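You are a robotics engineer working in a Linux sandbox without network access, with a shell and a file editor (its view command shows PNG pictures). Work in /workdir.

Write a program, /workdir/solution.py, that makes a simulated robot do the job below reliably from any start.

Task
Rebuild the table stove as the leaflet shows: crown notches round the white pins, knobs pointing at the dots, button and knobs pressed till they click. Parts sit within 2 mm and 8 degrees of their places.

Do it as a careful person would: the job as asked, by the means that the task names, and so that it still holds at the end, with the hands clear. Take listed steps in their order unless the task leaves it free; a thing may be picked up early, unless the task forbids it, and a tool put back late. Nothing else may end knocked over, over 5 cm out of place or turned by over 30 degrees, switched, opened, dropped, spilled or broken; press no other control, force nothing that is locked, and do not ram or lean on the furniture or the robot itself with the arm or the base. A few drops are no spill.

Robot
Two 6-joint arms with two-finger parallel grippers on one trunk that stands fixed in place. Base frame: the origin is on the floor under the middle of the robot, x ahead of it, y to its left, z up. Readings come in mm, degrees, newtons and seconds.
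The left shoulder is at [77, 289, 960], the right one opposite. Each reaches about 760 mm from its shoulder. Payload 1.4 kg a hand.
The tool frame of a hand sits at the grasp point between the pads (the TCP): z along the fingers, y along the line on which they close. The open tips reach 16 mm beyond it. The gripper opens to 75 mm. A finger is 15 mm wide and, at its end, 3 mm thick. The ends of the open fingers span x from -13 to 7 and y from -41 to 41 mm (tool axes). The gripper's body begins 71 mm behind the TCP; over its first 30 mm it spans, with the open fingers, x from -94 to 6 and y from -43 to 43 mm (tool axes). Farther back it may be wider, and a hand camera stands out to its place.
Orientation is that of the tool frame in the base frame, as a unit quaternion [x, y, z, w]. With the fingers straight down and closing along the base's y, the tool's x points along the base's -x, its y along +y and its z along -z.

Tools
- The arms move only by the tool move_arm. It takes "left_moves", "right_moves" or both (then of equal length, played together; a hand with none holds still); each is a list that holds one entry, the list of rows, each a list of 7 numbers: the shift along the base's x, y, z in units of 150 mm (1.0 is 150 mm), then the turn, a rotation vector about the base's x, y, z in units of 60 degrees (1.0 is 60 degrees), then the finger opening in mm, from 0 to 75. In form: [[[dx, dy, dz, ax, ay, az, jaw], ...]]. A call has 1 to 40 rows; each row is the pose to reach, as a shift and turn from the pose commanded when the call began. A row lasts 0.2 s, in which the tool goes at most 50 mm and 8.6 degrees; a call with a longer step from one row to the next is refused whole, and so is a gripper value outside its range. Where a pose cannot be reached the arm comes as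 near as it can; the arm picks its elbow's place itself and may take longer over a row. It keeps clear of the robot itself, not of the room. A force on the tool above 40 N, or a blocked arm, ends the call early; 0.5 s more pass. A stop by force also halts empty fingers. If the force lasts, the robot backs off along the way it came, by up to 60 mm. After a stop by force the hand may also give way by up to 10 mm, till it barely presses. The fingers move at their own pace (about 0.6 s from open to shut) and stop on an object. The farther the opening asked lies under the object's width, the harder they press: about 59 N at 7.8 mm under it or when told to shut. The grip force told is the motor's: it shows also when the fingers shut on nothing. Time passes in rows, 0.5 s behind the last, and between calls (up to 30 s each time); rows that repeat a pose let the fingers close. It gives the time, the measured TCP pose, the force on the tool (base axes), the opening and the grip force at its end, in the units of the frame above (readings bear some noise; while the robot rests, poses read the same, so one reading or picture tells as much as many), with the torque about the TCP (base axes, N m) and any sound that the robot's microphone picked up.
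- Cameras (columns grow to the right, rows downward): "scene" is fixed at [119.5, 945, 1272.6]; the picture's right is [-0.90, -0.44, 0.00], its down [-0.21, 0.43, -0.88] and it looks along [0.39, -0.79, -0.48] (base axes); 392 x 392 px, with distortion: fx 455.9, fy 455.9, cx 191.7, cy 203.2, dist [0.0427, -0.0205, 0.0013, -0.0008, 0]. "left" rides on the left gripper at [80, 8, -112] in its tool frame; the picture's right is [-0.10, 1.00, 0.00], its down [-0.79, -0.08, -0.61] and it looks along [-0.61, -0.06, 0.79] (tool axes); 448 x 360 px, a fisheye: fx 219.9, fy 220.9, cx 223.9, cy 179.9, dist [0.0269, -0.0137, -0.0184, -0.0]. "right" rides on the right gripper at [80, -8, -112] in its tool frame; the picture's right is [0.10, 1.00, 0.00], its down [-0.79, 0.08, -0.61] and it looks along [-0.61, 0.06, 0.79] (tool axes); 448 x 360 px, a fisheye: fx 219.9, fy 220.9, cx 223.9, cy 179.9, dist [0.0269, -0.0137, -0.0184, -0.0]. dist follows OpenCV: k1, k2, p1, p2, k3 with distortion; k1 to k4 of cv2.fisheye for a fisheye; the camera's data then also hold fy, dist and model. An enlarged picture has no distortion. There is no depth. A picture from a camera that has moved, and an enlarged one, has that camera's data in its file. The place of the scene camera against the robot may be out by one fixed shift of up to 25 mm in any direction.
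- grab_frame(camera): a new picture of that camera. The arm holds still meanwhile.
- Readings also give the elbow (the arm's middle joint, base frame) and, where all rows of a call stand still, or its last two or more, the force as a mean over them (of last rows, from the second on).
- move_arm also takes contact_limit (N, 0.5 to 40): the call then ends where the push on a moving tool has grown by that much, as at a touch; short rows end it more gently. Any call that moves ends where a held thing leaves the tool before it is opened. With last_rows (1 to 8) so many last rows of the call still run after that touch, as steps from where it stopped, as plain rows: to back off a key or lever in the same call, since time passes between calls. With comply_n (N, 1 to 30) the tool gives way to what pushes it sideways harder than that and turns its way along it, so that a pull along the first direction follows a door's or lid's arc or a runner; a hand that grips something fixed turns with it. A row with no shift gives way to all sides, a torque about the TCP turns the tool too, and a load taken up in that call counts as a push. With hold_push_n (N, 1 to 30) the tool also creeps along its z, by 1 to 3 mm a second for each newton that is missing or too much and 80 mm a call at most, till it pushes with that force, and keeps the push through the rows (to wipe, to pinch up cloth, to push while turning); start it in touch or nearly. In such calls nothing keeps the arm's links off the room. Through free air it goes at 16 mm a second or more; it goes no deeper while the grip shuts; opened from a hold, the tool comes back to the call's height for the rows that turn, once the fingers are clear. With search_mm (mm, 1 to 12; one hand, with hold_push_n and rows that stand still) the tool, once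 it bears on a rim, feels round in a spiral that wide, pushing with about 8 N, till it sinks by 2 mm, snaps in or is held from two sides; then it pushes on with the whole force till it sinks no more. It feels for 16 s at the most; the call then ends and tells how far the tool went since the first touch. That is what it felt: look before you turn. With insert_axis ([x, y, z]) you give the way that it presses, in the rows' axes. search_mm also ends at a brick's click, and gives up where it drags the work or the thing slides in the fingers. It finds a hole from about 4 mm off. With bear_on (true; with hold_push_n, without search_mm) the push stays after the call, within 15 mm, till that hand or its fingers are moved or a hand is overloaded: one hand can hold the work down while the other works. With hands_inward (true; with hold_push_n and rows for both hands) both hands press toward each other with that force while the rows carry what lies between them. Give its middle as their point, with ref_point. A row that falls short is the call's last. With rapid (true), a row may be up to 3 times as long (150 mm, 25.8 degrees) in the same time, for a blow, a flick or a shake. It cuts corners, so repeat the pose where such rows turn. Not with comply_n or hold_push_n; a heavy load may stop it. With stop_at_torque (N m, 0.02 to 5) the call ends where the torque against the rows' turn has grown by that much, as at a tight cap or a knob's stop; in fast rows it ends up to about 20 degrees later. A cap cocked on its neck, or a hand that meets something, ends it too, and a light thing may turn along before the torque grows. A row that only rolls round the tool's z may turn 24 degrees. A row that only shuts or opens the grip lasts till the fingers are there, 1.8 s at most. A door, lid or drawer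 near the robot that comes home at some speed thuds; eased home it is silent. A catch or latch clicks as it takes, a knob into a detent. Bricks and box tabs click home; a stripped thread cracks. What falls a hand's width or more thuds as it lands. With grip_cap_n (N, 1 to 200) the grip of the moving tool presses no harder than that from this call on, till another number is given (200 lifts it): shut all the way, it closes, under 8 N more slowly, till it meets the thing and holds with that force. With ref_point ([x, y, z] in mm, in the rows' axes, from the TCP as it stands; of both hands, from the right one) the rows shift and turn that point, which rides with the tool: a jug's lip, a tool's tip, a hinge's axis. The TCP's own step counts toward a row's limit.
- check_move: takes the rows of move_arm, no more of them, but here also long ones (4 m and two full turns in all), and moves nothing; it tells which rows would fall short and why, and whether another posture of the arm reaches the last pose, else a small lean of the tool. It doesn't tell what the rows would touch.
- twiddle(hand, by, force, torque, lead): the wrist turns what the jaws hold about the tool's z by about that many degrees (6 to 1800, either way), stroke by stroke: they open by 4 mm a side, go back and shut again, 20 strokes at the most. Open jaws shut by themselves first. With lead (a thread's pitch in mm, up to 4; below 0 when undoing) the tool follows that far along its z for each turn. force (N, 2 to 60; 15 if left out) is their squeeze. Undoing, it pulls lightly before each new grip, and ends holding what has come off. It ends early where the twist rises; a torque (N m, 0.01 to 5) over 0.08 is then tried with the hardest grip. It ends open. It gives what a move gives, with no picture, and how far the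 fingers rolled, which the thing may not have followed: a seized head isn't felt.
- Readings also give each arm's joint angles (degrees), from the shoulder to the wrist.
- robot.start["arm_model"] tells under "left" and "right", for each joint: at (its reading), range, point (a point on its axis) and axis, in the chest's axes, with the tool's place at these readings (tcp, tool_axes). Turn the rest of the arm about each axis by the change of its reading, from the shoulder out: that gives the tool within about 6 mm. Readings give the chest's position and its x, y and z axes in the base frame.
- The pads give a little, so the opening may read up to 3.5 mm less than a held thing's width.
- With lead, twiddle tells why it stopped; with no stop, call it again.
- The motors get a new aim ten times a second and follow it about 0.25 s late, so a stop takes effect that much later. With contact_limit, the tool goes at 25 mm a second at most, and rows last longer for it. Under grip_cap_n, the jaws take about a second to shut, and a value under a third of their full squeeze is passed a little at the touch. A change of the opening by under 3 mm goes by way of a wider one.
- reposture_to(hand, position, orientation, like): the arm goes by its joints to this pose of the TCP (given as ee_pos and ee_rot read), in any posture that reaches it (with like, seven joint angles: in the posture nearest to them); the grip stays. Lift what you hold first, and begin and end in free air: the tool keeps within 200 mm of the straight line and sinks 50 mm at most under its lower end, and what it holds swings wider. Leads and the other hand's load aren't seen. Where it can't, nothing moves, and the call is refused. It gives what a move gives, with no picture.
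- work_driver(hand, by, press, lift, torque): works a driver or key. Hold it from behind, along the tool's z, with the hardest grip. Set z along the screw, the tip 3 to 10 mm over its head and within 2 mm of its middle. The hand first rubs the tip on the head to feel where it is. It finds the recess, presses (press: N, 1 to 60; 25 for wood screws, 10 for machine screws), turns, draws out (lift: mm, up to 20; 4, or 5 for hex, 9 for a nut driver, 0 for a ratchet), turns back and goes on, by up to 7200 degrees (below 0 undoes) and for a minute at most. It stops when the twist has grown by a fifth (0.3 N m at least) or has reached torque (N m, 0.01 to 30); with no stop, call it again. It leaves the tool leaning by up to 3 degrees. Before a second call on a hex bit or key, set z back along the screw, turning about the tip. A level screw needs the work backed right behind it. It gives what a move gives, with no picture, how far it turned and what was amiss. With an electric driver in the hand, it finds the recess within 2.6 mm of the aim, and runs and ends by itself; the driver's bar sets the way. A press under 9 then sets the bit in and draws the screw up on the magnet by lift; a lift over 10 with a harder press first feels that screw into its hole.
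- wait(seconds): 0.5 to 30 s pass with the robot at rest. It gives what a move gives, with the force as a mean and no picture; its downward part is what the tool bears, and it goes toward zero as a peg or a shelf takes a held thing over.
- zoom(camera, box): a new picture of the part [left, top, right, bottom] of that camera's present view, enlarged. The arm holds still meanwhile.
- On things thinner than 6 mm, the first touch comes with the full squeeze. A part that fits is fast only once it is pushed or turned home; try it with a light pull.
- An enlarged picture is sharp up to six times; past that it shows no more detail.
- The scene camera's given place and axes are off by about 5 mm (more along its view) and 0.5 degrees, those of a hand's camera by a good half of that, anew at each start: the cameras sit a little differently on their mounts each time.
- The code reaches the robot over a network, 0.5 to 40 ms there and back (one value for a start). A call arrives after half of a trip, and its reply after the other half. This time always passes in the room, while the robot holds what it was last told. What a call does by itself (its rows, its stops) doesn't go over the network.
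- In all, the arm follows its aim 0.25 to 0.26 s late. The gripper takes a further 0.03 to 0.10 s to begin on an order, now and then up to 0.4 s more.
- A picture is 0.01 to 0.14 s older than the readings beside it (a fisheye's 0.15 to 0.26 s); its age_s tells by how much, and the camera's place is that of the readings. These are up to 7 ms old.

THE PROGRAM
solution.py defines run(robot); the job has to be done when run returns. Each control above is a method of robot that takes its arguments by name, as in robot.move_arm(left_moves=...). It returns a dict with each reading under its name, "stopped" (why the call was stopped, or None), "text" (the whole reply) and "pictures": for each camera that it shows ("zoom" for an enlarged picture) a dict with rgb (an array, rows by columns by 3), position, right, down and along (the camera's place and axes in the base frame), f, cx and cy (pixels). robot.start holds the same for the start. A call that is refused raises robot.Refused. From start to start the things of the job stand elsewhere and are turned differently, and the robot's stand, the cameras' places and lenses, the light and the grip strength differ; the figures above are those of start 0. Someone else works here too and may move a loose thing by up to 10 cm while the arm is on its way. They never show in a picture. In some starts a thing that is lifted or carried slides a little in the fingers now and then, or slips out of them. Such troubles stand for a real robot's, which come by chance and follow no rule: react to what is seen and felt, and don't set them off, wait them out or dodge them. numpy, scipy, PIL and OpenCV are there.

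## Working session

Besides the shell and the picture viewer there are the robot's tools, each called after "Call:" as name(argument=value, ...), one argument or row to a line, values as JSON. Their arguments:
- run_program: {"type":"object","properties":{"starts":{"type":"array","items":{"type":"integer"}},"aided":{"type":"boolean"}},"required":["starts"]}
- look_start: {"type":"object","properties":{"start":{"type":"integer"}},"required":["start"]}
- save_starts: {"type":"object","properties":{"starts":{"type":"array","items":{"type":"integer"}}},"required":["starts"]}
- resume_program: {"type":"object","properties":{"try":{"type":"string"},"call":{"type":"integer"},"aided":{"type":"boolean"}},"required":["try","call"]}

Start 0 reads:
clock: 0.0
left_ee_pos: [317.0, 104.3, 988.4]
left_ee_rot: [0.002, 1.0, -0.003, 0.0]
left_contact_force: [-0.2, -0.2, -0.2]
left_wrist_torque: [-0.02, 0.05, 0.0]
left_finger_gap: 74.9
left_finger_force: 0.0
left_joint angles: [32.9, 19.2, 0.0, 80.2, 80.4, 89.7, 32.8]
left_elbow: [151.4, 241.8, 1208.7]
right_ee_pos: [323.0, -226.6, 987.9]
right_ee_rot: [-0.001, 1.0, 0.002, 0.0]
right_contact_force: [-0.8, -0.8, 0.5]
right_wrist_torque: [0.01, 0.0, 0.01]
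right_finger_gap: 75.1
right_finger_force: 0.0
right_joint angles: [13.3, 9.5, 0.0, 92.5, 78.0, 89.8, 13.2]
right_elbow: [120.9, -284.1, 1219.5]
chest position: [0.0, 0.1, 960.0]
chest axes: [[1.0, 0.0, 0.0], [0.0, 1.0, 0.0], [0.0, 0.0, 1.0]]
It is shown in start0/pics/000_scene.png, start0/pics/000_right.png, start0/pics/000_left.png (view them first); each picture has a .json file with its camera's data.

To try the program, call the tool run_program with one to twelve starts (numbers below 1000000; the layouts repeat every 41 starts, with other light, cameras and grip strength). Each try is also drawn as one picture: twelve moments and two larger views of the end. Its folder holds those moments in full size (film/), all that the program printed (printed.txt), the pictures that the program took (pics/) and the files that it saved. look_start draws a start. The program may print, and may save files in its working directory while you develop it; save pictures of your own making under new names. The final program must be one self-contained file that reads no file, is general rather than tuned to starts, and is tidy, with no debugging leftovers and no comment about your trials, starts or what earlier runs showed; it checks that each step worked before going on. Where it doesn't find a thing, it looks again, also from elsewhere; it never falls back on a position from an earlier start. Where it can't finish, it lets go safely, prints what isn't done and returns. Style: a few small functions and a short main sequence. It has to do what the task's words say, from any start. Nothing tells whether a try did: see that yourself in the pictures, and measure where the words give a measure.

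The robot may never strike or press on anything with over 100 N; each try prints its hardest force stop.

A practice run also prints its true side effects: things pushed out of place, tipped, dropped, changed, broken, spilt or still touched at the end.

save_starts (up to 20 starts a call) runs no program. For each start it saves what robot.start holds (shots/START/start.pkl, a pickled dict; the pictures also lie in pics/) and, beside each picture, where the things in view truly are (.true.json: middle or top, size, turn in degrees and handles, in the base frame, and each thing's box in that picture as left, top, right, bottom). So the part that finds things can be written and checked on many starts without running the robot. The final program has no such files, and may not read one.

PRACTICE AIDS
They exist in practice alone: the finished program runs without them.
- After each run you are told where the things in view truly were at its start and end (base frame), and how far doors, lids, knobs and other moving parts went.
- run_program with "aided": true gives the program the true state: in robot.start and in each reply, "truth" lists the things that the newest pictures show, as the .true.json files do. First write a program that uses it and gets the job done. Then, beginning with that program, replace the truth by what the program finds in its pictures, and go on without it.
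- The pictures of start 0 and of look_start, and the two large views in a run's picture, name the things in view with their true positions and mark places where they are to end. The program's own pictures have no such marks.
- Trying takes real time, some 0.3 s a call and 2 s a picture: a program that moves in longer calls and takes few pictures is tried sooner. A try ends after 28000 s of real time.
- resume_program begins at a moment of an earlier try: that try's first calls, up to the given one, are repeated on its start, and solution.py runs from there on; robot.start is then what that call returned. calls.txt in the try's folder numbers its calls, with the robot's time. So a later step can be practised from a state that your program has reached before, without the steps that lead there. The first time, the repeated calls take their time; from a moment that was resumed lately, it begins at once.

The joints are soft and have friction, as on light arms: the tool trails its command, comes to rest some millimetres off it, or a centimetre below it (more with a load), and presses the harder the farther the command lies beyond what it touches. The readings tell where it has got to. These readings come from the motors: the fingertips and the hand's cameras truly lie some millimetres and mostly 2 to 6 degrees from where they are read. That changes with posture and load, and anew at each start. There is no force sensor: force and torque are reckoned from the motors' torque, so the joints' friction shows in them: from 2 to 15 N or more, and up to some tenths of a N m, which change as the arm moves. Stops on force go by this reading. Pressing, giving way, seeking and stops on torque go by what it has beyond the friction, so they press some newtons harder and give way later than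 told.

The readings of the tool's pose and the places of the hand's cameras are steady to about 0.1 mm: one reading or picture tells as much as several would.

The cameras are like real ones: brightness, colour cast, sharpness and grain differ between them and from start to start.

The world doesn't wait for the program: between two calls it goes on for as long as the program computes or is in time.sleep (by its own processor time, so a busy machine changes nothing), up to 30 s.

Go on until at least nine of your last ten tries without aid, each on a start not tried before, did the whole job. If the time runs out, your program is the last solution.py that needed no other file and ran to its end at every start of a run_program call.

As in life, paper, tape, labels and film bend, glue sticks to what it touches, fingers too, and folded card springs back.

```bash
cd /workdir; ls -laR . | head -50; cat start0/pics/*.json; nproc; free -g; python3 -V
```

```text
.:
total 16
drwxr-xr-x  4 agent agent 4096 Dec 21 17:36 .
drwxr-xr-x 22 root  root  4096 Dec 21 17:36 ..
drwxr-xr-x  2 agent agent 4096 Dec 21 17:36 pics
drwxr-xr-x  3 agent agent 4096 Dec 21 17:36 start0

./pics:
total 8
drwxr-xr-x 2 agent agent 4096 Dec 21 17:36 .
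drwxr-xr-x 4 agent agent 4096 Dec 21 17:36 ..

./start0:
total 12
drwxr-xr-x 3 agent agent 4096 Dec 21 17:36 .
drwxr-xr-x 4 agent agent 4096 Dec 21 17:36 ..
drwxr-xr-x 2 agent agent 4096 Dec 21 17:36 pics

./start0/pics:
total 704
drwxr-xr-x 2 agent agent   4096 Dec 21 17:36 .
drwxr-xr-x 3 agent agent   4096 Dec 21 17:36 ..
-rw-r--r-- 1 agent agent    273 Jan  1  1970 000_left.json
-rw-r--r-- 1 agent agent 241354 Jan  1  1970 000_left.png
-rw-r--r-- 1 agent agent    272 Jan  1  1970 000_right.json
-rw-r--r-- 1 agent agent 224858 Jan  1  1970 000_right.png
-rw-r--r-- 1 agent agent    276 Jan  1  1970 000_scene.json
-rw-r--r-- 1 agent agent 231109 Jan  1  1970 000_scene.png
{"position": [237.6, 112.6, 1100.2], "right": [0.1005, 0.9949, -0.0059], "down": [0.7866, -0.0758, 0.6128], "along": [0.6093, -0.0662, -0.7902], "f": 219.9, "cx": 223.9, "cy": 179.9, "fy": 220.9, "dist": [0.0269, -0.0137, -0.0184, -0.0], "model": "fisheye", "age_s": 0.181}{"position": [242.8, -236.3, 1099.7], "right": [-0.0985, 0.9951, 0.0039], "down": [0.7869, 0.0755, 0.6123], "along": [0.6091, 0.0634, -0.7905], "f": 219.9, "cx": 223.9, "cy": 179.9, "fy": 220.9, "dist": [0.0269, -0.0137, -0.0184, -0.0], "model": "fisheye", "age_s": 0.194}{"position": [119.5, 945.0, 1272.6], "right": [-0.8965, -0.4431, 0.0], "down": [-0.2114, 0.4278, -0.8788], "along": [0.3894, -0.7878, -0.4772], "f": 455.9, "cx": 191.7, "cy": 203.2, "fy": 455.9, "dist": [0.0427, -0.0205, 0.0013, -0.0008, 0], "model": "radial", "age_s": 0.101}2
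               total        used        free      shared  buff/cache   available
Mem:               3           0           3           0           0           3
Swap:              0           0           0
Python 3.13.15
```

View /workdir/start0/pics/000_scene.png

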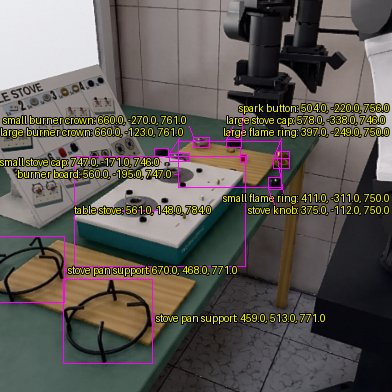

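View /workdir/start0/pics/000_left.png

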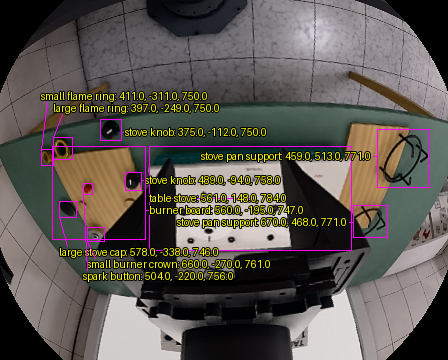

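View /workdir/start0/pics/000_right.png

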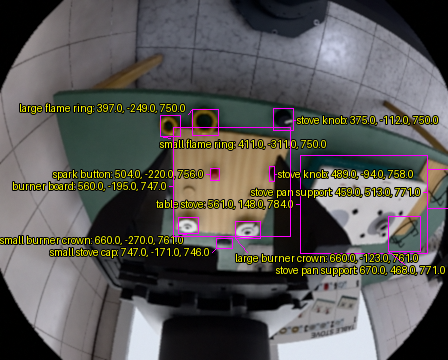

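Call:
save_starts(
  starts=[0,1,2,3,4,5,6,7,8,9,10,11,12,13,14,15,16,17,18,19],
)

```text
shots/0: start.pkl, pics/000_scene.true.json, pics/000_right.true.json, pics/000_left.true.json
shots/1: start.pkl, pics/000_scene.true.json, pics/000_right.true.json, pics/000_left.true.json
shots/2: start.pkl, pics/000_scene.true.json, pics/000_right.true.json, pics/000_left.true.json
shots/3: start.pkl, pics/000_scene.true.json, pics/000_right.true.json, pics/000_left.true.json
shots/4: start.pkl, pics/000_scene.true.json, pics/000_right.true.json, pics/000_left.true.json
shots/5: start.pkl, pics/000_scene.true.json, pics/000_right.true.json, pics/000_left.true.json
shots/6: start.pkl, pics/000_scene.true.json, pics/000_right.true.json, pics/000_left.true.json
shots/7: start.pkl, pics/000_scene.true.json, pics/000_right.true.json, pics/000_left.true.json
shots/8: start.pkl, pics/000_scene.true.json, pics/000_right.true.json, pics/000_left.true.json
shots/9: start.pkl, pics/000_scene.true.json, pics/000_right.true.json, pics/000_left.true.json
shots/10: start.pkl, pics/000_scene.true.json, pics/000_right.true.json, pics/000_left.true.json
shots/11: start.pkl, pics/000_scene.true.json, pics/000_right.true.json, pics/000_left.true.json
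shots/12: start.pkl, pics/000_scene.true.json, pics/000_right.true.json, pics/000_left.true.json
shots/13: start.pkl, pics/000_scene.true.json, pics/000_right.true.json, pics/000_left.true.json
shots/14: start.pkl, pics/000_scene.true.json, pics/000_right.true.json, pics/000_left.true.json
shots/15: start.pkl, pics/000_scene.true.json, pics/000_right.true.json, pics/000_left.true.json
shots/16: start.pkl, pics/000_scene.true.json, pics/000_right.true.json, pics/000_left.true.json
shots/17: start.pkl, pics/000_scene.true.json, pics/000_right.true.json, pics/000_left.true.json
shots/18: start.pkl, pics/000_scene.true.json, pics/000_right.true.json, pics/000_left.true.json
shots/19: start.pkl, pics/000_scene.true.json, pics/000_right.true.json, pics/000_left.true.json
```

Call:
look_start(
  start=1,
)

```text
clock: 0.0
left_ee_pos: [309.6, 127.5, 987.7]
left_ee_rot: [0.001, 1.0, 0.0, 0.002]
left_contact_force: [-0.1, -0.7, 0.5]
left_wrist_torque: [0.02, -0.02, -0.01]
left_finger_gap: 74.9
left_finger_force: 0.0
left_joint angles: [30.5, 15.0, 0.0, 85.8, 79.1, 90.1, 30.4]
left_elbow: [133.7, 257.1, 1213.8]
right_ee_pos: [354.6, -223.7, 988.2]
right_ee_rot: [-0.002, 1.0, 0.002, 0.0]
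right_contact_force: [0.6, -0.3, -0.6]
right_wrist_torque: [0.02, -0.02, 0.05]
right_finger_gap: 74.9
right_finger_force: 0.1
right_joint angles: [12.6, 16.5, 0.0, 83.8, 79.6, 89.8, 12.4]
right_elbow: [152.7, -282.1, 1214.8]
chest position: [-0.2, 0.2, 960.0]
chest axes: [[1.0, 0.0, 0.0], [0.0, 1.0, 0.0], [0.0, 0.0, 1.0]]
pictures: runs/002_start1/pics/000_scene.png, runs/002_start1/pics/000_right.png, runs/002_start1/pics/000_left.png
```

```bash
cd /workdir; ls -R shots/0 runs; cat shots/0/pics/000_scene.true.json; echo; python3 -c "
import pickle
d=pickle.load(open('shots/0/start.pkl','rb'))
for k,v in d.items():
    if k!='pictures': print(k,':',v)
for k,v in d['pictures'].items():
    print(k,{a:(b if a!='rgb' else b.shape) for a,b in v.items()})
"; pip list 2>/dev/null
```

```text
runs:
002_start1

runs/002_start1:
pics

runs/002_start1/pics:
000_left.json
000_left.png
000_right.json
000_right.png
000_scene.json
000_scene.png

shots/0:
pics
start.pkl

shots/0/pics:
000_left.json
000_left.png
000_left.true.json
000_right.json
000_right.png
000_right.true.json
000_scene.json
000_scene.png
000_scene.true.json
{"time_s": 0.0, "things": [{"name": "table stove", "centre": [561.0, 148.0, 784.0], "size": [360.0, 260.0, 89.0], "yaw": -90.0, "tilt": 0, "foot_top_z": [740.0, 829.0], "box": [74, 156, 245, 266]}, {"name": "large burner crown", "centre": [660.0, -123.0, 761.0], "size": [58.0, 58.0, 26.0], "yaw": 60.0, "tilt": 0, "foot_top_z": [748.0, 773.0], "box": [169, 153, 189, 161]}, {"name": "large flame ring", "centre": [397.0, -249.0, 750.0], "size": [42.0, 42.0, 11.0], "yaw": -180.0, "tilt": 12, "foot_top_z": [740.0, 760.0], "box": [273, 158, 289, 168]}, {"name": "large stove cap", "centre": [578.0, -338.0, 746.0], "size": [52.0, 52.0, 12.0], "yaw": 42.0, "tilt": 0, "foot_top_z":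 [740.0, 752.0], "box": [226, 139, 241, 147]}, {"name": "stove pan support", "centre": [670.0, 468.0, 771.0], "size": [135.0, 135.0, 53.0], "yaw": -28.0, "tilt": 5, "foot_top_z": [738.0, 803.0], "box": [-13, 236, 64, 302]}, {"name": "small burner crown", "centre": [660.0, -270.0, 761.0], "size": [48.0, 48.0, 26.0], "yaw": -160.0, "tilt": 0, "foot_top_z": [748.0, 773.0], "box": [193, 137, 209, 147]}, {"name": "small flame ring", "centre": [411.0, -311.0, 750.0], "size": [32.0, 32.0, 11.0], "yaw": -135.0, "tilt": 17, "foot_top_z": [740.0, 761.0], "box": [277, 151, 289, 158]}, {"name": "small stove cap", "centre": [747.0, -171.0, 746.0], "size": [42.0, 42.0, 12.0], "yaw": 129.0, "tilt": 0, "foot_top_z": [740.0, 752.0], "box": [154, 148, 168, 156]}, {"name": "stove pan support", "centre": [459.0, 513.0, 771.0], "size": [135.0, 135.0, 53.0], "yaw": 162.0, "tilt": 5, "foot_top_z": [738.0, 803.0], "box": [63, 279, 152, 363]}, {"name": "stove knob", "centre": [489.0, -94.0, 758.0], "size": [28.0, 28.0, 21.0], "yaw": 75.0, "tilt": 0, "foot_top_z": [748.0, 769.0]}, {"name": "stove knob", "centre": [375.0, -112.0, 750.0], "size": [28.0, 28.0, 21.0], "yaw": 27.0, "tilt": 0, "foot_top_z": [740.0, 761.0], "box": [268, 177, 281, 189]}, {"name": "spark button", "centre": [504.0, -220.0, 756.0], "size": [18.0, 18.0, 17.0], "yaw": -169.0, "tilt": 0, "foot_top_z": [748.0, 765.0], "box": [240, 154, 246, 162]}, {"name": "burner board", "centre": [560.0, -195.0, 747.0], "size": [220.0, 290.0, 15.0], "yaw": -90.0, "tilt": 0, "foot_top_z": [740.0, 755.0], "box": [178, 141, 281, 187]}]}
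stopped : None
text : clock: 0.0
left_ee_pos: [317.0, 104.3, 988.4]
left_ee_rot: [0.002, 1.0, -0.003, 0.0]
left_contact_force: [-0.2, -0.2, -0.2]
left_wrist_torque: [-0.02, 0.05, 0.0]
left_finger_gap: 74.9
left_finger_force: 0.0
left_joint angles: [32.9, 19.2, 0.0, 80.2, 80.4, 89.7, 32.8]
left_elbow: [151.4, 241.8, 1208.7]
right_ee_pos: [323.0, -226.6, 987.9]
right_ee_rot: [-0.001, 1.0, 0.002, 0.0]
right_contact_force: [-0.8, -0.8, 0.5]
right_wrist_torque: [0.01, 0.0, 0.01]
right_finger_gap: 75.1
right_finger_force: 0.0
right_joint angles: [13.3, 9.5, 0.0, 92.5, 78.0, 89.8, 13.2]
right_elbow: [120.9, -284.1, 1219.5]
chest position: [0.0, 0.1, 960.0]
chest axes: [[1.0, 0.0, 0.0], [0.0, 1.0, 0.0], [0.0, 0.0, 1.0]]
clock : 0.0
left_ee_pos : [317.0, 104.3, 988.4]
left_ee_rot : [0.002, 1.0, -0.003, 0.0]
left_contact_force : [-0.2, -0.2, -0.2]
left_wrist_torque : [-0.02, 0.05, 0.0]
left_finger_gap : 74.9
left_finger_force : 0.0
left_joint angles : [32.9, 19.2, 0.0, 80.2, 80.4, 89.7, 32.8]
left_elbow : [151.4, 241.8, 1208.7]
right_ee_pos : [323.0, -226.6, 987.9]
right_ee_rot : [-0.001, 1.0, 0.002, 0.0]
right_contact_force : [-0.8, -0.8, 0.5]
right_wrist_torque : [0.01, 0.0, 0.01]
right_finger_gap : 75.1
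right_finger_force : 0.0
right_joint angles : [13.3, 9.5, 0.0, 92.5, 78.0, 89.8, 13.2]
right_elbow : [120.9, -284.1, 1219.5]
chest position : [0.0, 0.1, 960.0]
chest axes : [[1.0, 0.0, 0.0], [0.0, 1.0, 0.0], [0.0, 0.0, 1.0]]
arm_model : {'left': {'at': [32.92, 19.22, 0.0, 80.17, 80.42, 89.74, 32.76], 'range': [[-148.0, 173.0], [-88.0, 118.0], [0.0, 0.0], [2.0, 175.0], [-88.0, 88.0], [2.0, 178.0], [-118.0, 118.0]], 'point': [[60.0, 300.0, -40.9], [76.8, 289.1, 0.0], [76.8, 289.1, 0.0], [149.7, 241.9, 249.3], [360.9, 105.2, 268.5], [394.2, 83.6, 194.6], [361.1, 104.9, 159.2]], 'axis': [[0.0, 0.0, -1.0], [0.5435, 0.8394, 0.0], [0.0, 0.0, 0.0], [0.5435, 0.8394, 0.0], [0.5435, 0.8394, 0.0], [0.8394, -0.5435, 0.0032], [-0.0002, 0.0056, 1.0]], 'slides': [False, False, False, False, False, False, False], 'tcp': [317.1, 104.3, 28.2], 'tool_axes': [[-1.0, 0.0028, -0.0002], [0.0028, 1.0, -0.0056], [0.0002, -0.0056, -1.0]]}, 'right': {'at': [13.3, 9.47, 0.0, 92.49, 77.98, 89.77, 13.24], 'range': [[-148.0, 173.0], [-88.0, 118.0], [0.0, 0.0], [2.0, 175.0], [-88.0, 88.0], [2.0, 178.0], [-118.0, 118.0]], 'point': [[60.0, -300.0, -40.9], [79.5, -295.4, 0.0], [79.5, -295.4, 0.0], [121.7, -285.4, 260.4], [367.1, -227.4, 268.3], [405.6, -218.3, 194.4], [367.1, -227.2, 159.0]], 'axis': [[0.0, 0.0, 1.0], [-0.2301, 0.9732, 0.0], [0.0, 0.0, 0.0], [-0.2301, 0.9732, 0.0], [-0.2301, 0.9732, 0.0], [-0.9732, -0.2301, -0.0009], [0.0, 0.0041, -1.0]], 'slides': [False, False, False, False, False, False, False], 'tcp': [323.1, -226.7, 28.0], 'tool_axes': [[-1.0, -0.0011, 0.0], [-0.0011, 1.0, 0.0041], [0.0, 0.0041, -1.0]]}}
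scene {'position': array([ 119.5,  945. , 1272.6]), 'right': array([-0.8965, -0.4431,  0.    ]), 'down': array([-0.2114,  0.4278, -0.8788]), 'along': array([ 0.3894, -0.7878, -0.4772]), 'f': 455.9, 'cx': 191.7, 'cy': 203.2, 'fy': 455.9, 'dist': array([ 0.0427, -0.0205,  0.0013, -0.0008,  0.    ]), 'model': 'radial', 'age_s': 0.101, 'rgb': (392, 392, 3)}
right {'position': array([ 242.8, -236.3, 1099.7]), 'right': array([-0.0985,  0.9951,  0.0039]), 'down': array([0.7869, 0.0755, 0.6123]), 'along': array([ 0.6091,  0.0634, -0.7905]), 'f': 219.9, 'cx': 223.9, 'cy': 179.9, 'fy': 220.9, 'dist': array([ 0.0269, -0.0137, -0.0184, -0.    ]), 'model': 'fisheye', 'age_s': 0.194, 'rgb': (360, 448, 3)}
left {'position': array([ 237.6,  112.6, 1100.2]), 'right': array([ 0.1005,  0.9949, -0.0059]), 'down': array([ 0.7866, -0.0758,  0.6128]), 'along': array([ 0.6093, -0.0662, -0.7902]), 'f': 219.9, 'cx': 223.9, 'cy': 179.9, 'fy': 220.9, 'dist': array([ 0.0269, -0.0137, -0.0184, -0.    ]), 'model': 'fisheye', 'age_s': 0.181, 'rgb': (360, 448, 3)}
```

```bash
cd /workdir; python3 -c "
import numpy, scipy, cv2, PIL
print(numpy.__version__, scipy.__version__, cv2.__version__, PIL.__version__)
import importlib
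for m in ['matplotlib','sklearn','skimage','torch','numba']:
    try: importlib.import_module(m); print(m,'ok')
    except Exception as e: print(m,'no')
"; which gcc g++ cc
python3 -c "
import json,glob
for s in range(20):
    T={}
    for c in ['scene','left','right']:
        for t in json.load(open(f'shots/{s}/pics/000_{c}.true.json'))['things']:
            T[(t['name'],tuple(t['centre']))]=t
    print('--',s)
    for k,t in sorted(T.items()): print('  ',t['name'],t['centre'],t['size'],t['yaw'],t['tilt'],t['foot_top_z'], {a:b for a,b in t.items() if a not in ('name','centre','size','yaw','tilt','foot_top_z','box')})
" | head -150
```

```text
2.3.5 1.16.1 4.12.0 12.3.0
matplotlib no
sklearn no
skimage no
torch no
numba no
-- 0
   burner board [560.0, -195.0, 747.0] [220.0, 290.0, 15.0] -90.0 0 [740.0, 755.0] {}
   large burner crown [660.0, -123.0, 761.0] [58.0, 58.0, 26.0] 60.0 0 [748.0, 773.0] {}
   large flame ring [397.0, -249.0, 750.0] [42.0, 42.0, 11.0] -180.0 12 [740.0, 760.0] {}
   large stove cap [578.0, -338.0, 746.0] [52.0, 52.0, 12.0] 42.0 0 [740.0, 752.0] {}
   small burner crown [660.0, -270.0, 761.0] [48.0, 48.0, 26.0] -160.0 0 [748.0, 773.0] {}
   small flame ring [411.0, -311.0, 750.0] [32.0, 32.0, 11.0] -135.0 17 [740.0, 761.0] {}
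   small stove cap [747.0, -171.0, 746.0] [42.0, 42.0, 12.0] 129.0 0 [740.0, 752.0] {}
   spark button [504.0, -220.0, 756.0] [18.0, 18.0, 17.0] -169.0 0 [748.0, 765.0] {}
   stove knob [375.0, -112.0, 750.0] [28.0, 28.0, 21.0] 27.0 0 [740.0, 761.0] {}
   stove knob [489.0, -94.0, 758.0] [28.0, 28.0, 21.0] 75.0 0 [748.0, 769.0] {}
   stove pan support [459.0, 513.0, 771.0] [135.0, 135.0, 53.0] 162.0 5 [738.0, 803.0] {}
   stove pan support [670.0, 468.0, 771.0] [135.0, 135.0, 53.0] -28.0 5 [738.0, 803.0] {}
   table stove [561.0, 148.0, 784.0] [360.0, 260.0, 89.0] -90.0 0 [740.0, 829.0] {}
-- 1
   burner board [410.0, -145.0, 747.0] [220.0, 290.0, 15.0] -90.0 0 [740.0, 755.0] {}
   large burner crown [496.0, -59.0, 761.0] [58.0, 58.0, 26.0] 26.0 0 [748.0, 773.0] {}
   large flame ring [439.0, -185.0, 753.0] [42.0, 42.0, 11.0] -71.0 0 [748.0, 759.0] {}
   large stove cap [333.0, -170.0, 754.0] [52.0, 52.0, 12.0] 45.0 0 [748.0, 760.0] {}
   small burner crown [539.0, -289.0, 753.0] [48.0, 48.0, 26.0] -58.0 0 [740.0, 765.0] {}
   small flame ring [460.0, -283.0, 745.0] [32.0, 32.0, 11.0] 173.0 0 [740.0, 751.0] {}
   small stove cap [364.0, -314.0, 746.0] [42.0, 42.0, 12.0] -167.0 0 [740.0, 752.0] {}
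   spark button [387.0, -274.0, 749.0] [18.0, 18.0, 17.0] -8.0 87 [736.0, 762.0] {}
   stove knob [268.0, -159.0, 758.0] [28.0, 28.0, 21.0] 90.0 0 [748.0, 769.0] {}
   stove knob [341.0, -70.0, 758.0] [28.0, 28.0, 21.0] -73.0 0 [748.0, 769.0] {}
   stove leaflet [687.0, 167.0, 873.0] [420.0, 193.0, 265.0] -90.0 0 [740.0, 1005.0] {}
   stove pan support [333.0, 571.0, 771.0] [135.0, 135.0, 53.0] 108.0 5 [738.0, 803.0] {}
   stove pan support [542.0, 552.0, 771.0] [135.0, 135.0, 53.0] -137.0 5 [738.0, 803.0] {}
   support board [424.0, 478.0, 744.0] [170.0, 320.0, 8.0] -90.0 0 [740.0, 748.0] {}
   table stove [436.0, 181.0, 784.0] [360.0, 260.0, 89.0] -89.0 0 [740.0, 829.0] {}
-- 2
   burner board [460.0, -95.0, 747.0] [220.0, 290.0, 15.0] -90.0 0 [740.0, 755.0] {}
   large burner crown [596.0, -16.0, 761.0] [58.0, 58.0, 26.0] -3.0 0 [748.0, 773.0] {}
   large flame ring [707.0, -170.0, 745.0] [42.0, 42.0, 11.0] -131.0 0 [740.0, 751.0] {}
   large stove cap [527.0, -261.0, 746.0] [52.0, 52.0, 12.0] 41.0 0 [740.0, 752.0] {}
   small burner crown [562.0, -115.0, 761.0] [48.0, 48.0, 26.0] 73.0 0 [748.0, 773.0] {}
   small flame ring [485.0, -187.0, 753.0] [32.0, 32.0, 11.0] -28.0 0 [748.0, 759.0] {}
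   small stove cap [288.0, 27.0, 746.0] [42.0, 42.0, 12.0] 89.0 0 [740.0, 752.0] {}
   spark button [309.0, -263.0, 748.0] [18.0, 18.0, 17.0] 173.0 0 [740.0, 757.0] {}
   stove knob [304.0, -42.0, 755.0] [28.0, 28.0, 21.0] 56.0 21 [738.0, 772.0] {}
   stove knob [327.0, -95.0, 758.0] [28.0, 28.0, 21.0] -73.0 0 [748.0, 769.0] {}
   stove pan support [303.0, 534.0, 770.0] [135.0, 135.0, 53.0] -71.0 12 [725.0, 815.0] {}
   stove pan support [591.0, 598.0, 771.0] [135.0, 135.0, 53.0] 25.0 5 [738.0, 803.0] {}
   table stove [502.0, 239.0, 784.0] [360.0, 260.0, 89.0] -90.0 0 [740.0, 829.0] {}
-- 3
   burner board [410.0, -245.0, 747.0] [220.0, 290.0, 15.0] -90.0 0 [740.0, 755.0] {}
   large burner crown [570.0, -165.0, 756.0] [58.0, 58.0, 26.0] 127.0 32 [723.0, 788.0] {}
   large flame ring [340.0, -437.0, 745.0] [42.0, 42.0, 11.0] -139.0 0 [740.0, 751.0] {}
   large stove cap [400.0, -277.0, 754.0] [52.0, 52.0, 12.0] -164.0 0 [748.0, 760.0] {}
   small burner crown [463.0, -411.0, 753.0] [48.0, 48.0, 26.0] 140.0 0 [740.0, 765.0] {}
   small flame ring [496.0, -248.0, 753.0] [32.0, 32.0, 11.0] 60.0 0 [748.0, 759.0] {}
   small stove cap [236.0, -74.0, 746.0] [42.0, 42.0, 12.0] 168.0 0 [740.0, 752.0] {}
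   spark button [316.0, -353.0, 756.0] [18.0, 18.0, 17.0] 171.0 0 [748.0, 765.0] {}
   stove knob [224.0, -255.0, 750.0] [28.0, 28.0, 21.0] -161.0 0 [740.0, 761.0] {}
   stove knob [245.0, -167.0, 750.0] [28.0, 28.0, 21.0] 145.0 0 [740.0, 761.0] {}
   stove pan support [274.0, 474.0, 771.0] [135.0, 135.0, 53.0] 100.0 4 [738.0, 803.0] {}
   stove pan support [502.0, 471.0, 771.0] [135.0, 135.0, 53.0] -100.0 5 [738.0, 803.0] {}
   support board [403.0, 392.0, 744.0] [170.0, 320.0, 8.0] -94.0 0 [740.0, 748.0] {}
   table stove [429.0, 86.0, 784.0] [360.0, 260.0, 89.0] -86.0 0 [740.0, 829.0] {}
-- 4
   burner board [510.0, -245.0, 747.0] [220.0, 290.0, 15.0] -90.0 0 [740.0, 755.0] {}
   large burner crown [620.0, -234.0, 761.0] [58.0, 58.0, 26.0] 171.0 0 [748.0, 773.0] {}
   large flame ring [407.0, -447.0, 745.0] [42.0, 42.0, 11.0] 88.0 0 [740.0, 751.0] {}
   large stove cap [339.0, -83.0, 746.0] [52.0, 52.0, 12.0] -173.0 0 [740.0, 752.0] {}
   small burner crown [583.0, -350.0, 761.0] [48.0, 48.0, 26.0] -74.0 0 [748.0, 773.0] {}
   small flame ring [345.0, -205.0, 745.0] [32.0, 32.0, 11.0] 63.0 0 [740.0, 751.0] {}
   small stove cap [478.0, -279.0, 754.0] [42.0, 42.0, 12.0] 14.0 0 [748.0, 760.0] {}
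   spark button [468.0, -348.0, 756.0] [18.0, 18.0, 17.0] -135.0 0 [748.0, 765.0] {}
   stove knob [354.0, -265.0, 755.0] [28.0, 28.0, 21.0] 16.0 21 [739.0, 771.0] {}
   stove knob [444.0, -140.0, 758.0] [28.0, 28.0, 21.0] -169.0 0 [748.0, 769.0] {}
   stove pan support [397.0, 370.0, 775.0] [135.0, 135.0, 53.0] 163.0 0 [748.0, 801.0] {}
   stove pan support [640.0, 462.0, 771.0] [135.0, 135.0, 53.0] 150.0 5 [738.0, 803.0] {}
   table stove [535.0, 80.0, 784.0] [360.0, 260.0, 89.0] -90.0 0 [740.0, 829.0] {}
-- 5
   burner board [361.0, -92.0, 747.0] [220.0, 290.0, 15.0] -92.0 0 [740.0, 755.0] {}
   large burner crown [481.0, -1.0, 761.0] [58.0, 58.0, 26.0] -82.0 0 [748.0, 773.0] {}
   large flame ring [420.0, -100.0, 753.0] [42.0, 42.0, 11.0] -1.0 0 [748.0, 759.0] {}
   large stove cap [212.0, 145.0, 746.0] [52.0, 52.0, 12.0] -91.0 0 [740.0, 752.0] {}
   small burner crown [493.0, -197.0, 761.0] [48.0, 48.0, 26.0] -144.0 0 [748.0, 773.0] {}
   small flame ring [379.0, 16.0, 753.0] [32.0, 32.0, 11.0] -22.0 0 [748.0, 759.0] {}
   small stove cap [205.0, -109.0, 747.0] [42.0, 42.0, 12.0] -13.0 6 [738.0, 756.0] {}
   spark button [335.0, -252.0, 748.0] [18.0, 18.0, 17.0] 15.0 0 [740.0, 757.0] {}
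   stove knob [261.0, -92.0, 758.0] [28.0, 28.0, 21.0] 168.0 0 [748.0, 769.0] {}
   stove knob [300.0, -31.0, 758.0] [28.0, 28.0, 21.0] 59.0 0 [748.0, 769.0] {}
   stove leaflet [656.0, 220.0, 873.0] [420.0, 193.0, 265.0] -87.0 0 [740.0, 1005.0] {}
   stove pan support [245.0, 548.0, 775.0] [135.0, 135.0, 53.0] -96.0 0 [748.0, 801.0] {}
   stove pan support [435.0, 601.0, 771.0] [135.0, 135.0, 53.0] -180.0 5 [738.0, 803.0] {}
   support board [347.0, 546.0, 744.0] [170.0, 320.0, 8.0] -97.0 0 [740.0, 748.0] {}
   table stove [384.0, 242.0, 784.0] [360.0, 260.0, 89.0] -90.0 0 [740.0, 829.0] {}
-- 6
   burner board [560.0, -195.0, 747.0] [220.0, 290.0, 15.0] -90.0 0 [740.0, 755.0] {}
   large burner crown [651.0, -115.0, 761.0] [58.0, 58.0, 26.0] -133.0 0 [748.0, 773.0] {}
   large flame ring [380.0, -108.0, 745.0] [42.0, 42.0, 11.0] 40.0 0 [740.0, 751.0] {}
   large stove cap [693.0, -320.0, 747.0] [52.0, 52.0, 12.0] 156.0 4 [739.0, 755.0] {}
   small burner crown [603.0, -270.0, 761.0] [48.0, 48.0, 26.0] -52.0 0 [748.0, 773.0] {}
   small flame ring [493.0, -363.0, 745.0] [32.0, 32.0, 11.0] -19.0 0 [740.0, 751.0] {}
   small stove cap [381.0, -259.0, 746.0] [42.0, 42.0, 12.0] 102.0 0 [740.0, 752.0] {}
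   spark button [555.0, -380.0, 748.0] [18.0, 18.0, 17.0] 114.0 0 [740.0, 757.0] {}
   stove knob [458.0, -144.0, 758.0] [28.0, 28.0, 21.0] 138.0 0 [748.0, 769.0] {}
   stove knob [522.0, -194.0, 758.0] [28.0, 28.0, 21.0] 9.0 0 [748.0, 769.0] {}
   stove pan support [429.0, 514.0, 771.0] [135.0, 135.0, 53.0] 70.0 4 [738.0, 803.0] {}
   stove pan support [706.0, 477.0, 775.0] [135.0, 135.0, 53.0] 129.0 0 [748.0, 801.0] {}
   table stove [565.0, 139.0, 784.0] [360.0, 260.0, 89.0] -91.0 0 [740.0, 829.0] {}
-- 7
   burner board [460.0, -145.0, 747.0] [220.0, 290.0, 15.0] -90.0 0 [740.0, 755.0] {}
   large burner crown [559.0, -89.0, 761.0] [58.0, 58.0, 26.0] 39.0 0 [748.0, 773.0] {}
   large flame ring [676.0, -112.0, 745.0] [42.0, 42.0, 11.0] 33.0 0 [740.0, 751.0] {}
   large stove cap [304.0, 19.0, 746.0] [52.0, 52.0, 12.0] -139.0 0 [740.0, 752.0] {}
   small burner crown [504.0, -364.0, 753.0] [48.0, 48.0, 26.0] -162.0 0 [740.0, 765.0] {}
   small flame ring [723.0, -181.0, 745.0] [32.0, 32.0, 11.0] 57.0 0 [740.0, 751.0] {}
   small stove cap [304.0, -208.0, 747.0] [42.0, 42.0, 12.0] -155.0 6 [738.0, 756.0] {}
   spark button [535.0, -296.0, 748.0] [18.0, 18.0, 17.0] -38.0 0 [740.0, 757.0] {}
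   stove knob [304.0, -57.0, 755.0] [28.0, 28.0, 21.0] 11.0 20 [739.0, 771.0] {}
   stove knob [399.0, -157.0, 758.0] [28.0, 28.0, 21.0] -53.0 0 [748.0, 769.0] {}
   stove pan support [385.0, 575.0, 771.0] [135.0, 135.0, 53.0] -154.0 5 [738.0, 803.0] {}
   stove pan support [591.0, 540.0, 771.0] [135.0, 135.0, 53.0] 36.0 5 [738.0, 803.0] {}
   support board [473.0, 480.0, 744.0] [170.0, 320.0, 8.0] -90.0 0 [740.0, 748.0] {}
   table stove [504.0, 177.0, 784.0] [360.0, 260.0, 89.0] -92.0 0 [740.0, 829.0] {}
-- 8
   burner board [360.0, -195.0, 747.0] [220.0, 290.0, 15.0] -90.0 0 [740.0, 755.0] {}
   large burner crown [479.0, -148.0, 761.0] [58.0, 58.0, 26.0] -28.0 0 [748.0, 773.0] {}
   large flame ring [286.0, -366.0, 745.0] [42.0, 42.0, 11.0] 78.0 0 [740.0, 751.0] {}
   large stove cap [502.0, -240.0, 754.0] [52.0, 52.0, 12.0] 87.0 0 [748.0, 760.0] {}
   small burner crown [463.0, -347.0, 753.0] [48.0, 48.0, 26.0] -3.0 0 [740.0, 765.0] {}
   small flame ring [281.0, -92.0, 753.0] [32.0, 32.0, 11.0] 14.0 0 [748.0, 759.0] {}
   small stove cap [327.0, -291.0, 754.0] [42.0, 42.0, 12.0] 45.0 0 [748.0, 760.0] {}
   spark button [238.0, -241.0, 756.0] [18.0, 18.0, 17.0] -169.0 0 [748.0, 765.0] {}
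   stove knob [188.0, -208.0, 750.0] [28.0, 28.0, 21.0] -77.0 0 [740.0, 761.0] {}
   stove knob [232.0, -121.0, 758.0] [28.0, 28.0, 21.0] -15.0 0 [748.0, 769.0] {}
   stove leaflet [656.0, 118.0, 873.0] [420.0, 193.0, 265.0] -90.0 0 [740.0, 1005.0] {}
   stove pan support [255.0, 464.0, 775.0] [135.0, 135.0, 53.0] 82.0 0 [748.0, 801.0] {}
   stove pan support [458.0, 544.0, 771.0] [135.0, 135.0, 53.0] 94.0 5 [738.0, 803.0] {}
   support board [375.0, 447.0, 744.0] [170.0, 320.0, 8.0] -92.0 0 [740.0, 748.0] {}
   table stove [394.0, 135.0, 784.0] [360.0, 260.0, 89.0] -86.0 0 [740.0, 829.0] {}
-- 9
   burner board [510.0, -195.0, 747.0] [220.0, 290.0, 15.0] -90.0 0 [740.0, 755.0] {}
   large burner crown [632.0, -103.0, 761.0] [58.0, 58.0, 26.0] 77.0 0 [748.0, 773.0] {}
   large flame ring [379.0, -135.0, 753.0] [42.0, 42.0, 11.0] 140.0 0 [748.0, 759.0] {}
   large stove cap [546.0, -283.0, 754.0] [52.0, 52.0, 12.0] 5.0 0 [748.0, 760.0] {}
   small burner crown [621.0, -374.0, 753.0] [48.0, 48.0, 26.0] 117.0 0 [740.0, 765.0] {}
   small flame ring [339.0, -284.0, 745.0] [32.0, 32.0, 11.0] 174.0 0 [740.0, 751.0] {}
   small stove cap [573.0, -189.0, 754.0] [42.0, 42.0, 12.0] -22.0 0 [748.0, 760.0] {}
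   spark button [412.0, -333.0, 748.0] [18.0, 18.0, 17.0] -64.0 0 [740.0, 757.0] {}
   stove knob [449.0, -149.0, 758.0] [28.0, 28.0, 21.0] 30.0 0 [748.0, 769.0] {}
   stove knob [484.0, -246.0, 758.0] [28.0, 28.0, 21.0] 105.0 0 [748.0, 769.0] {}
   stove pan support [369.0, 424.0, 775.0] [135.0, 135.0, 53.0] 39.0 0 [748.0, 801.0] {}
   stove pan support [577.0, 486.0, 771.0] [135.0, 135.0, 53.0] 98.0 5 [738.0, 803.0] {}
   table stove [559.0, 128.0, 784.0] [360.0, 260.0, 89.0] -90.0 0 [740.0, 829.0] {}
-- 10
   burner board [460.0, -145.0, 747.0] [220.0, 290.0, 15.0] -90.0 0 [740.0, 755.0] {}which: no gcc in (/usr/local/sbin:/usr/local/bin:/usr/sbin:/usr/bin:/sbin:/bin)
which: no g++ in (/usr/local/sbin:/usr/local/bin:/usr/sbin:/usr/bin:/sbin:/bin)
which: no cc in (/usr/local/sbin:/usr/local/bin:/usr/sbin:/usr/bin:/sbin:/bin)
Exception ignored on flushing sys.stdout:
BrokenPipeError: [Errno 32] Broken pipe
```

```bash
cd /workdir; mkdir -p v; python3 -c "
import cv2,numpy as np
ims=[cv2.imread(f'shots/{s}/pics/000_scene.png') for s in range(12)]
m=np.vstack([np.hstack(ims[i*4:i*4+4]) for i in range(3)])
cv2.imwrite('v/m.png',m)
"
```

```text
(no output)
```

View /workdir/v/m.png

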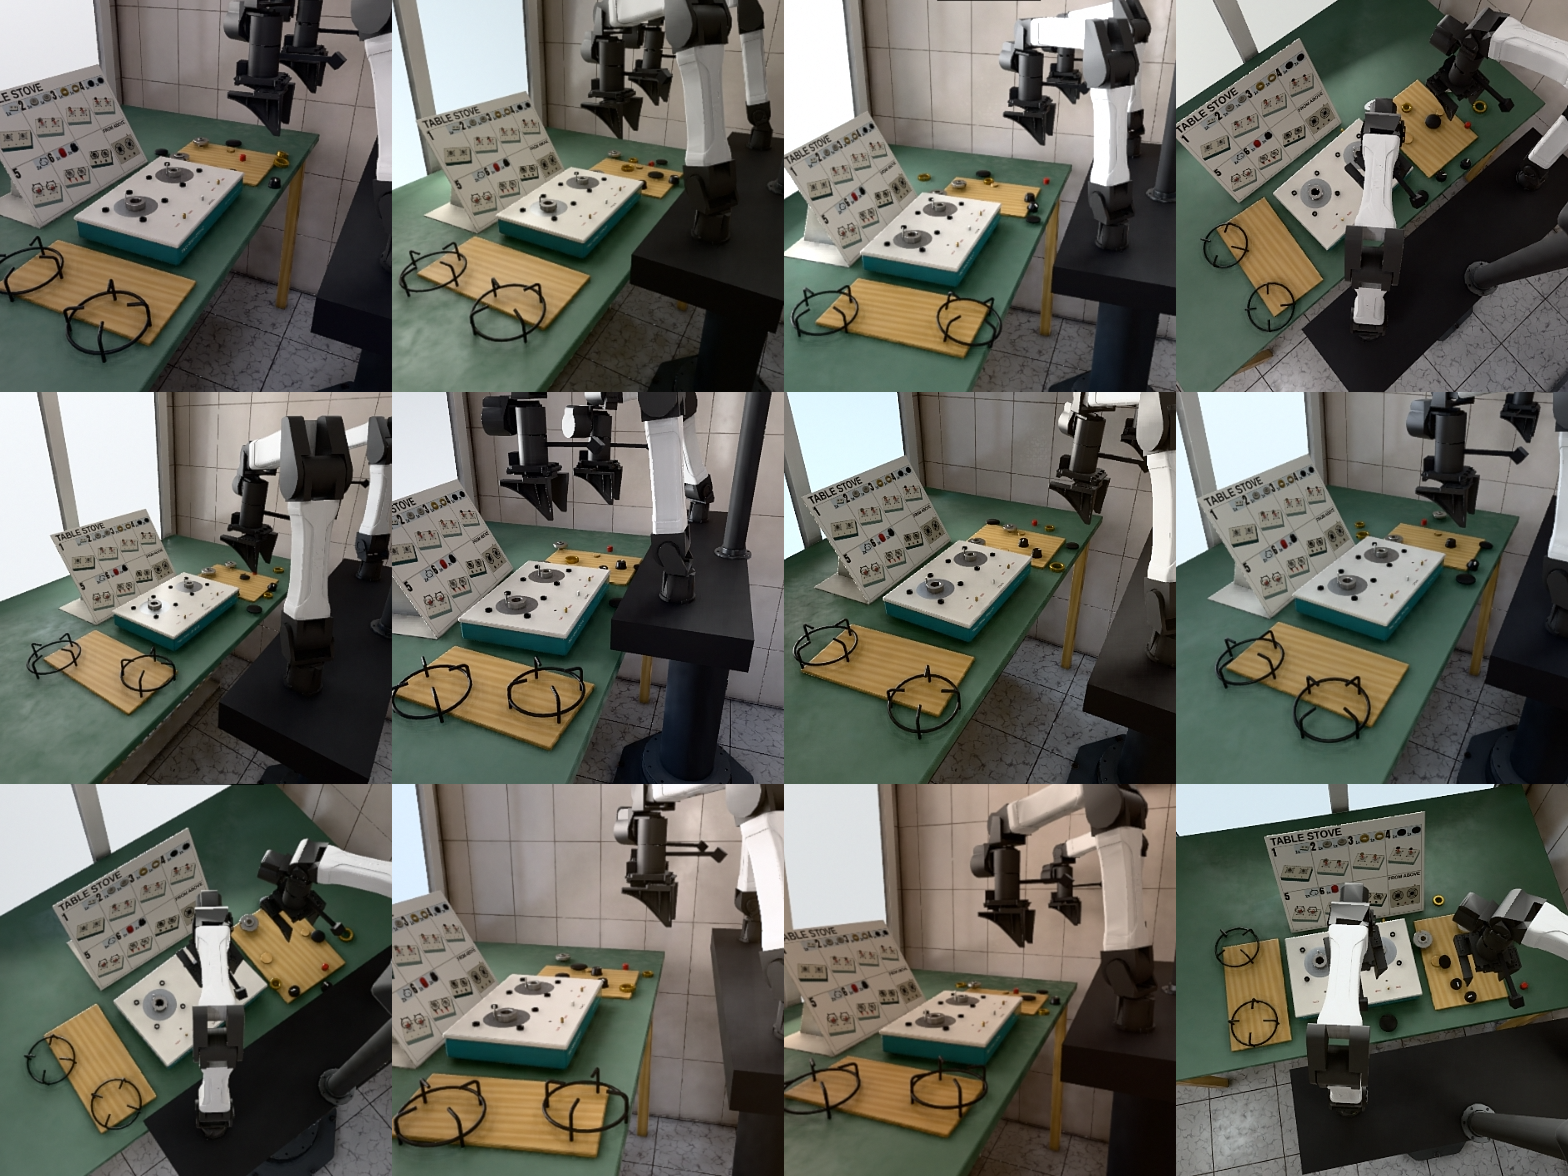

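```bash
cd /workdir; cat > solution.py <<'EOF'
import numpy as np
def run(robot):
    for box in ([80,40,260,160],[85,45,170,105],[165,35,250,95],[90,90,175,150],[170,85,255,145]):
        r=robot.zoom(camera="scene",box=box)
        print(r["text"]); print({k:(v if k!='rgb' else v.shape) for k,v in r["pictures"]["zoom"].items()})
    r=robot.grab_frame(camera="left")
    print(r.keys()); print(r["text"])
    print([m for m in dir(robot) if not m.startswith('__')])
EOF
```

```text
(no output)
```

Call:
run_program(
  starts=[11],
  aided=true,
)

```text
start 11: the program ran to its end; ended at 0 s after 6 calls; force stops 0; side effects: none; picture: runs/003_start11/film.png
truly, at the start (base frame, mm): table stove middle [435.0, 230.0, 784.0], turned -90.0 degrees; large burner crown middle [482.0, 5.0, 761.0], turned -84.0 degrees; large flame ring middle [455.0, -277.0, 745.0], turned -134.0 degrees; large stove cap middle [253.0, 157.0, 746.0], turned -13.0 degrees; stove pan support middle [561.0, 558.0, 771.0], turned 80.0 degrees; small burner crown middle [505.0, -133.0, 761.0], turned -45.0 degrees; small flame ring middle [610.0, -77.0, 745.0], turned 81.0 degrees; small stove cap middle [402.0, -43.0, 759.0], turned 173.0 degrees; stove pan support middle [320.0, 530.0, 775.0], turned 35.0 degrees; stove knob middle [330.0, -63.0, 758.0], turned 91.0 degrees; stove knob middle [284.0, -94.0, 758.0], turned 18.0 degrees; spark button middle [288.0, -257.0, 748.0], turned -110.0 degrees; burner board middle [410.0, -95.0, 747.0], turned -90.0 degrees; stove leaflet middle [682.0, 185.0, 873.0], turned -90.0 degrees; support board middle [415.0, 522.0, 744.0], turned -90.0 degrees
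truly, at the end (base frame, mm): table stove middle [435.0, 230.0, 784.0], turned -90.0 degrees; large burner crown middle [482.0, 5.0, 761.0], turned -84.0 degrees; large flame ring middle [455.0, -277.0, 745.0], turned -134.0 degrees; large stove cap middle [253.0, 157.0, 746.0], turned -13.0 degrees; stove pan support middle [561.0, 558.0, 771.0], turned 80.0 degrees; small burner crown middle [505.0, -133.0, 761.0], turned -45.0 degrees; small flame ring middle [610.0, -77.0, 745.0], turned 81.0 degrees; small stove cap middle [402.0, -43.0, 759.0], turned 173.0 degrees; stove pan support middle [320.0, 530.0, 775.0], turned 35.0 degrees; stove knob middle [330.0, -63.0, 758.0], turned 91.0 degrees; stove knob middle [284.0, -94.0, 758.0], turned 18.0 degrees; spark button middle [288.0, -257.0, 748.0], turned -110.0 degrees; burner board middle [410.0, -95.0, 747.0], turned -90.0 degrees; stove leaflet middle [682.0, 185.0, 873.0], turned -90.0 degrees; support board middle [415.0, 522.0, 744.0], turned -90.0 degrees
2.18 times; it has an f, cx and cy of its own
{'position': array([  65.3,  255.1, 1850.1]), 'right': array([-0.1888, -0.982 ,  0.    ]), 'down': array([-0.9396,  0.1806, -0.2907]), 'along': array([ 0.2854, -0.0549, -0.9568]), 'f': 845.5, 'cx': 242.9, 'cy': 420.3, 'age_s': 0.017, 'rgb': (392, 392, 3)}
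4.64 times; it has an f, cx and cy of its own
{'position': array([  65.3,  255.1, 1850.1]), 'right': array([-0.1888, -0.982 ,  0.    ]), 'down': array([-0.9396,  0.1806, -0.2907]), 'along': array([ 0.2854, -0.0549, -0.9568]), 'f': 1794.6, 'cx': 491.8, 'cy': 787.4, 'age_s': 0.047, 'rgb': (392, 392, 3)}
4.62 times; it has an f, cx and cy of its own
{'position': array([  65.3,  255.1, 1850.1]), 'right': array([-0.1888, -0.982 ,  0.    ]), 'down': array([-0.9396,  0.1806, -0.2907]), 'along': array([ 0.2854, -0.0549, -0.9568]), 'f': 1789.4, 'cx': 122.9, 'cy': 832.0, 'age_s': 0.044, 'rgb': (392, 392, 3)}
4.63 times; it has an f, cx and cy of its own
{'position': array([  65.3,  255.1, 1850.1]), 'right': array([-0.1888, -0.982 ,  0.    ]), 'down': array([-0.9396,  0.1806, -0.2907]), 'along': array([ 0.2854, -0.0549, -0.9568]), 'f': 1792.8, 'cx': 469.1, 'cy': 580.2, 'age_s': 0.031, 'rgb': (392, 392, 3)}
4.62 times; it has an f, cx and cy of its own
{'position': array([  65.3,  255.1, 1850.1]), 'right': array([-0.1888, -0.982 ,  0.    ]), 'down': array([-0.9396,  0.1806, -0.2907]), 'along': array([ 0.2854, -0.0549, -0.9568]), 'f': 1787.6, 'cx': 99.8, 'cy': 602.3, 'age_s': 0.017, 'rgb': (392, 392, 3)}
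dict_keys(['stopped', 'text', 'taken', 'truth', 'pictures'])
taken
['Refused', '_answer', '_n', 'start']
```

```bash
cd /workdir; ls -R runs/003_start11; cat runs/003_start11/calls.txt; python3 -c "
import cv2,numpy as np,glob
fs=sorted(glob.glob('runs/003_start11/pics/*zoom*.png'))
ims=[cv2.resize(cv2.imread(f),None,fx=2,fy=2,interpolation=cv2.INTER_CUBIC) for f in fs[1:5]]
m=np.vstack([np.hstack(ims[i*2:i*2+2]) for i in range(2)])
cv2.imwrite('v/m.png',m)
"
```

```text
runs/003_start11:
calls.txt
film
film.png
pics
printed.txt
solution.py

runs/003_start11/film:
00_0s.png
01_0s.png
02_0s.png
03_0s.png
04_0s.png
05_0s.png
06_0s.png
07_0s.png
08_0s.png
09_0s.png
10_0s.png
11_0s.png

runs/003_start11/pics:
000_left.json
000_left.png
000_right.json
000_right.png
000_scene.json
000_scene.png
001_zoom.json
001_zoom.png
002_zoom.json
002_zoom.png
003_zoom.json
003_zoom.png
004_zoom.json
004_zoom.png
005_zoom.json
005_zoom.png
006_left.json
006_left.png
1 0.1 s zoom
2 0.1 s zoom
3 0.1 s zoom
4 0.1 s zoom
5 0.1 s zoom
6 0.2 s grab_frame
```

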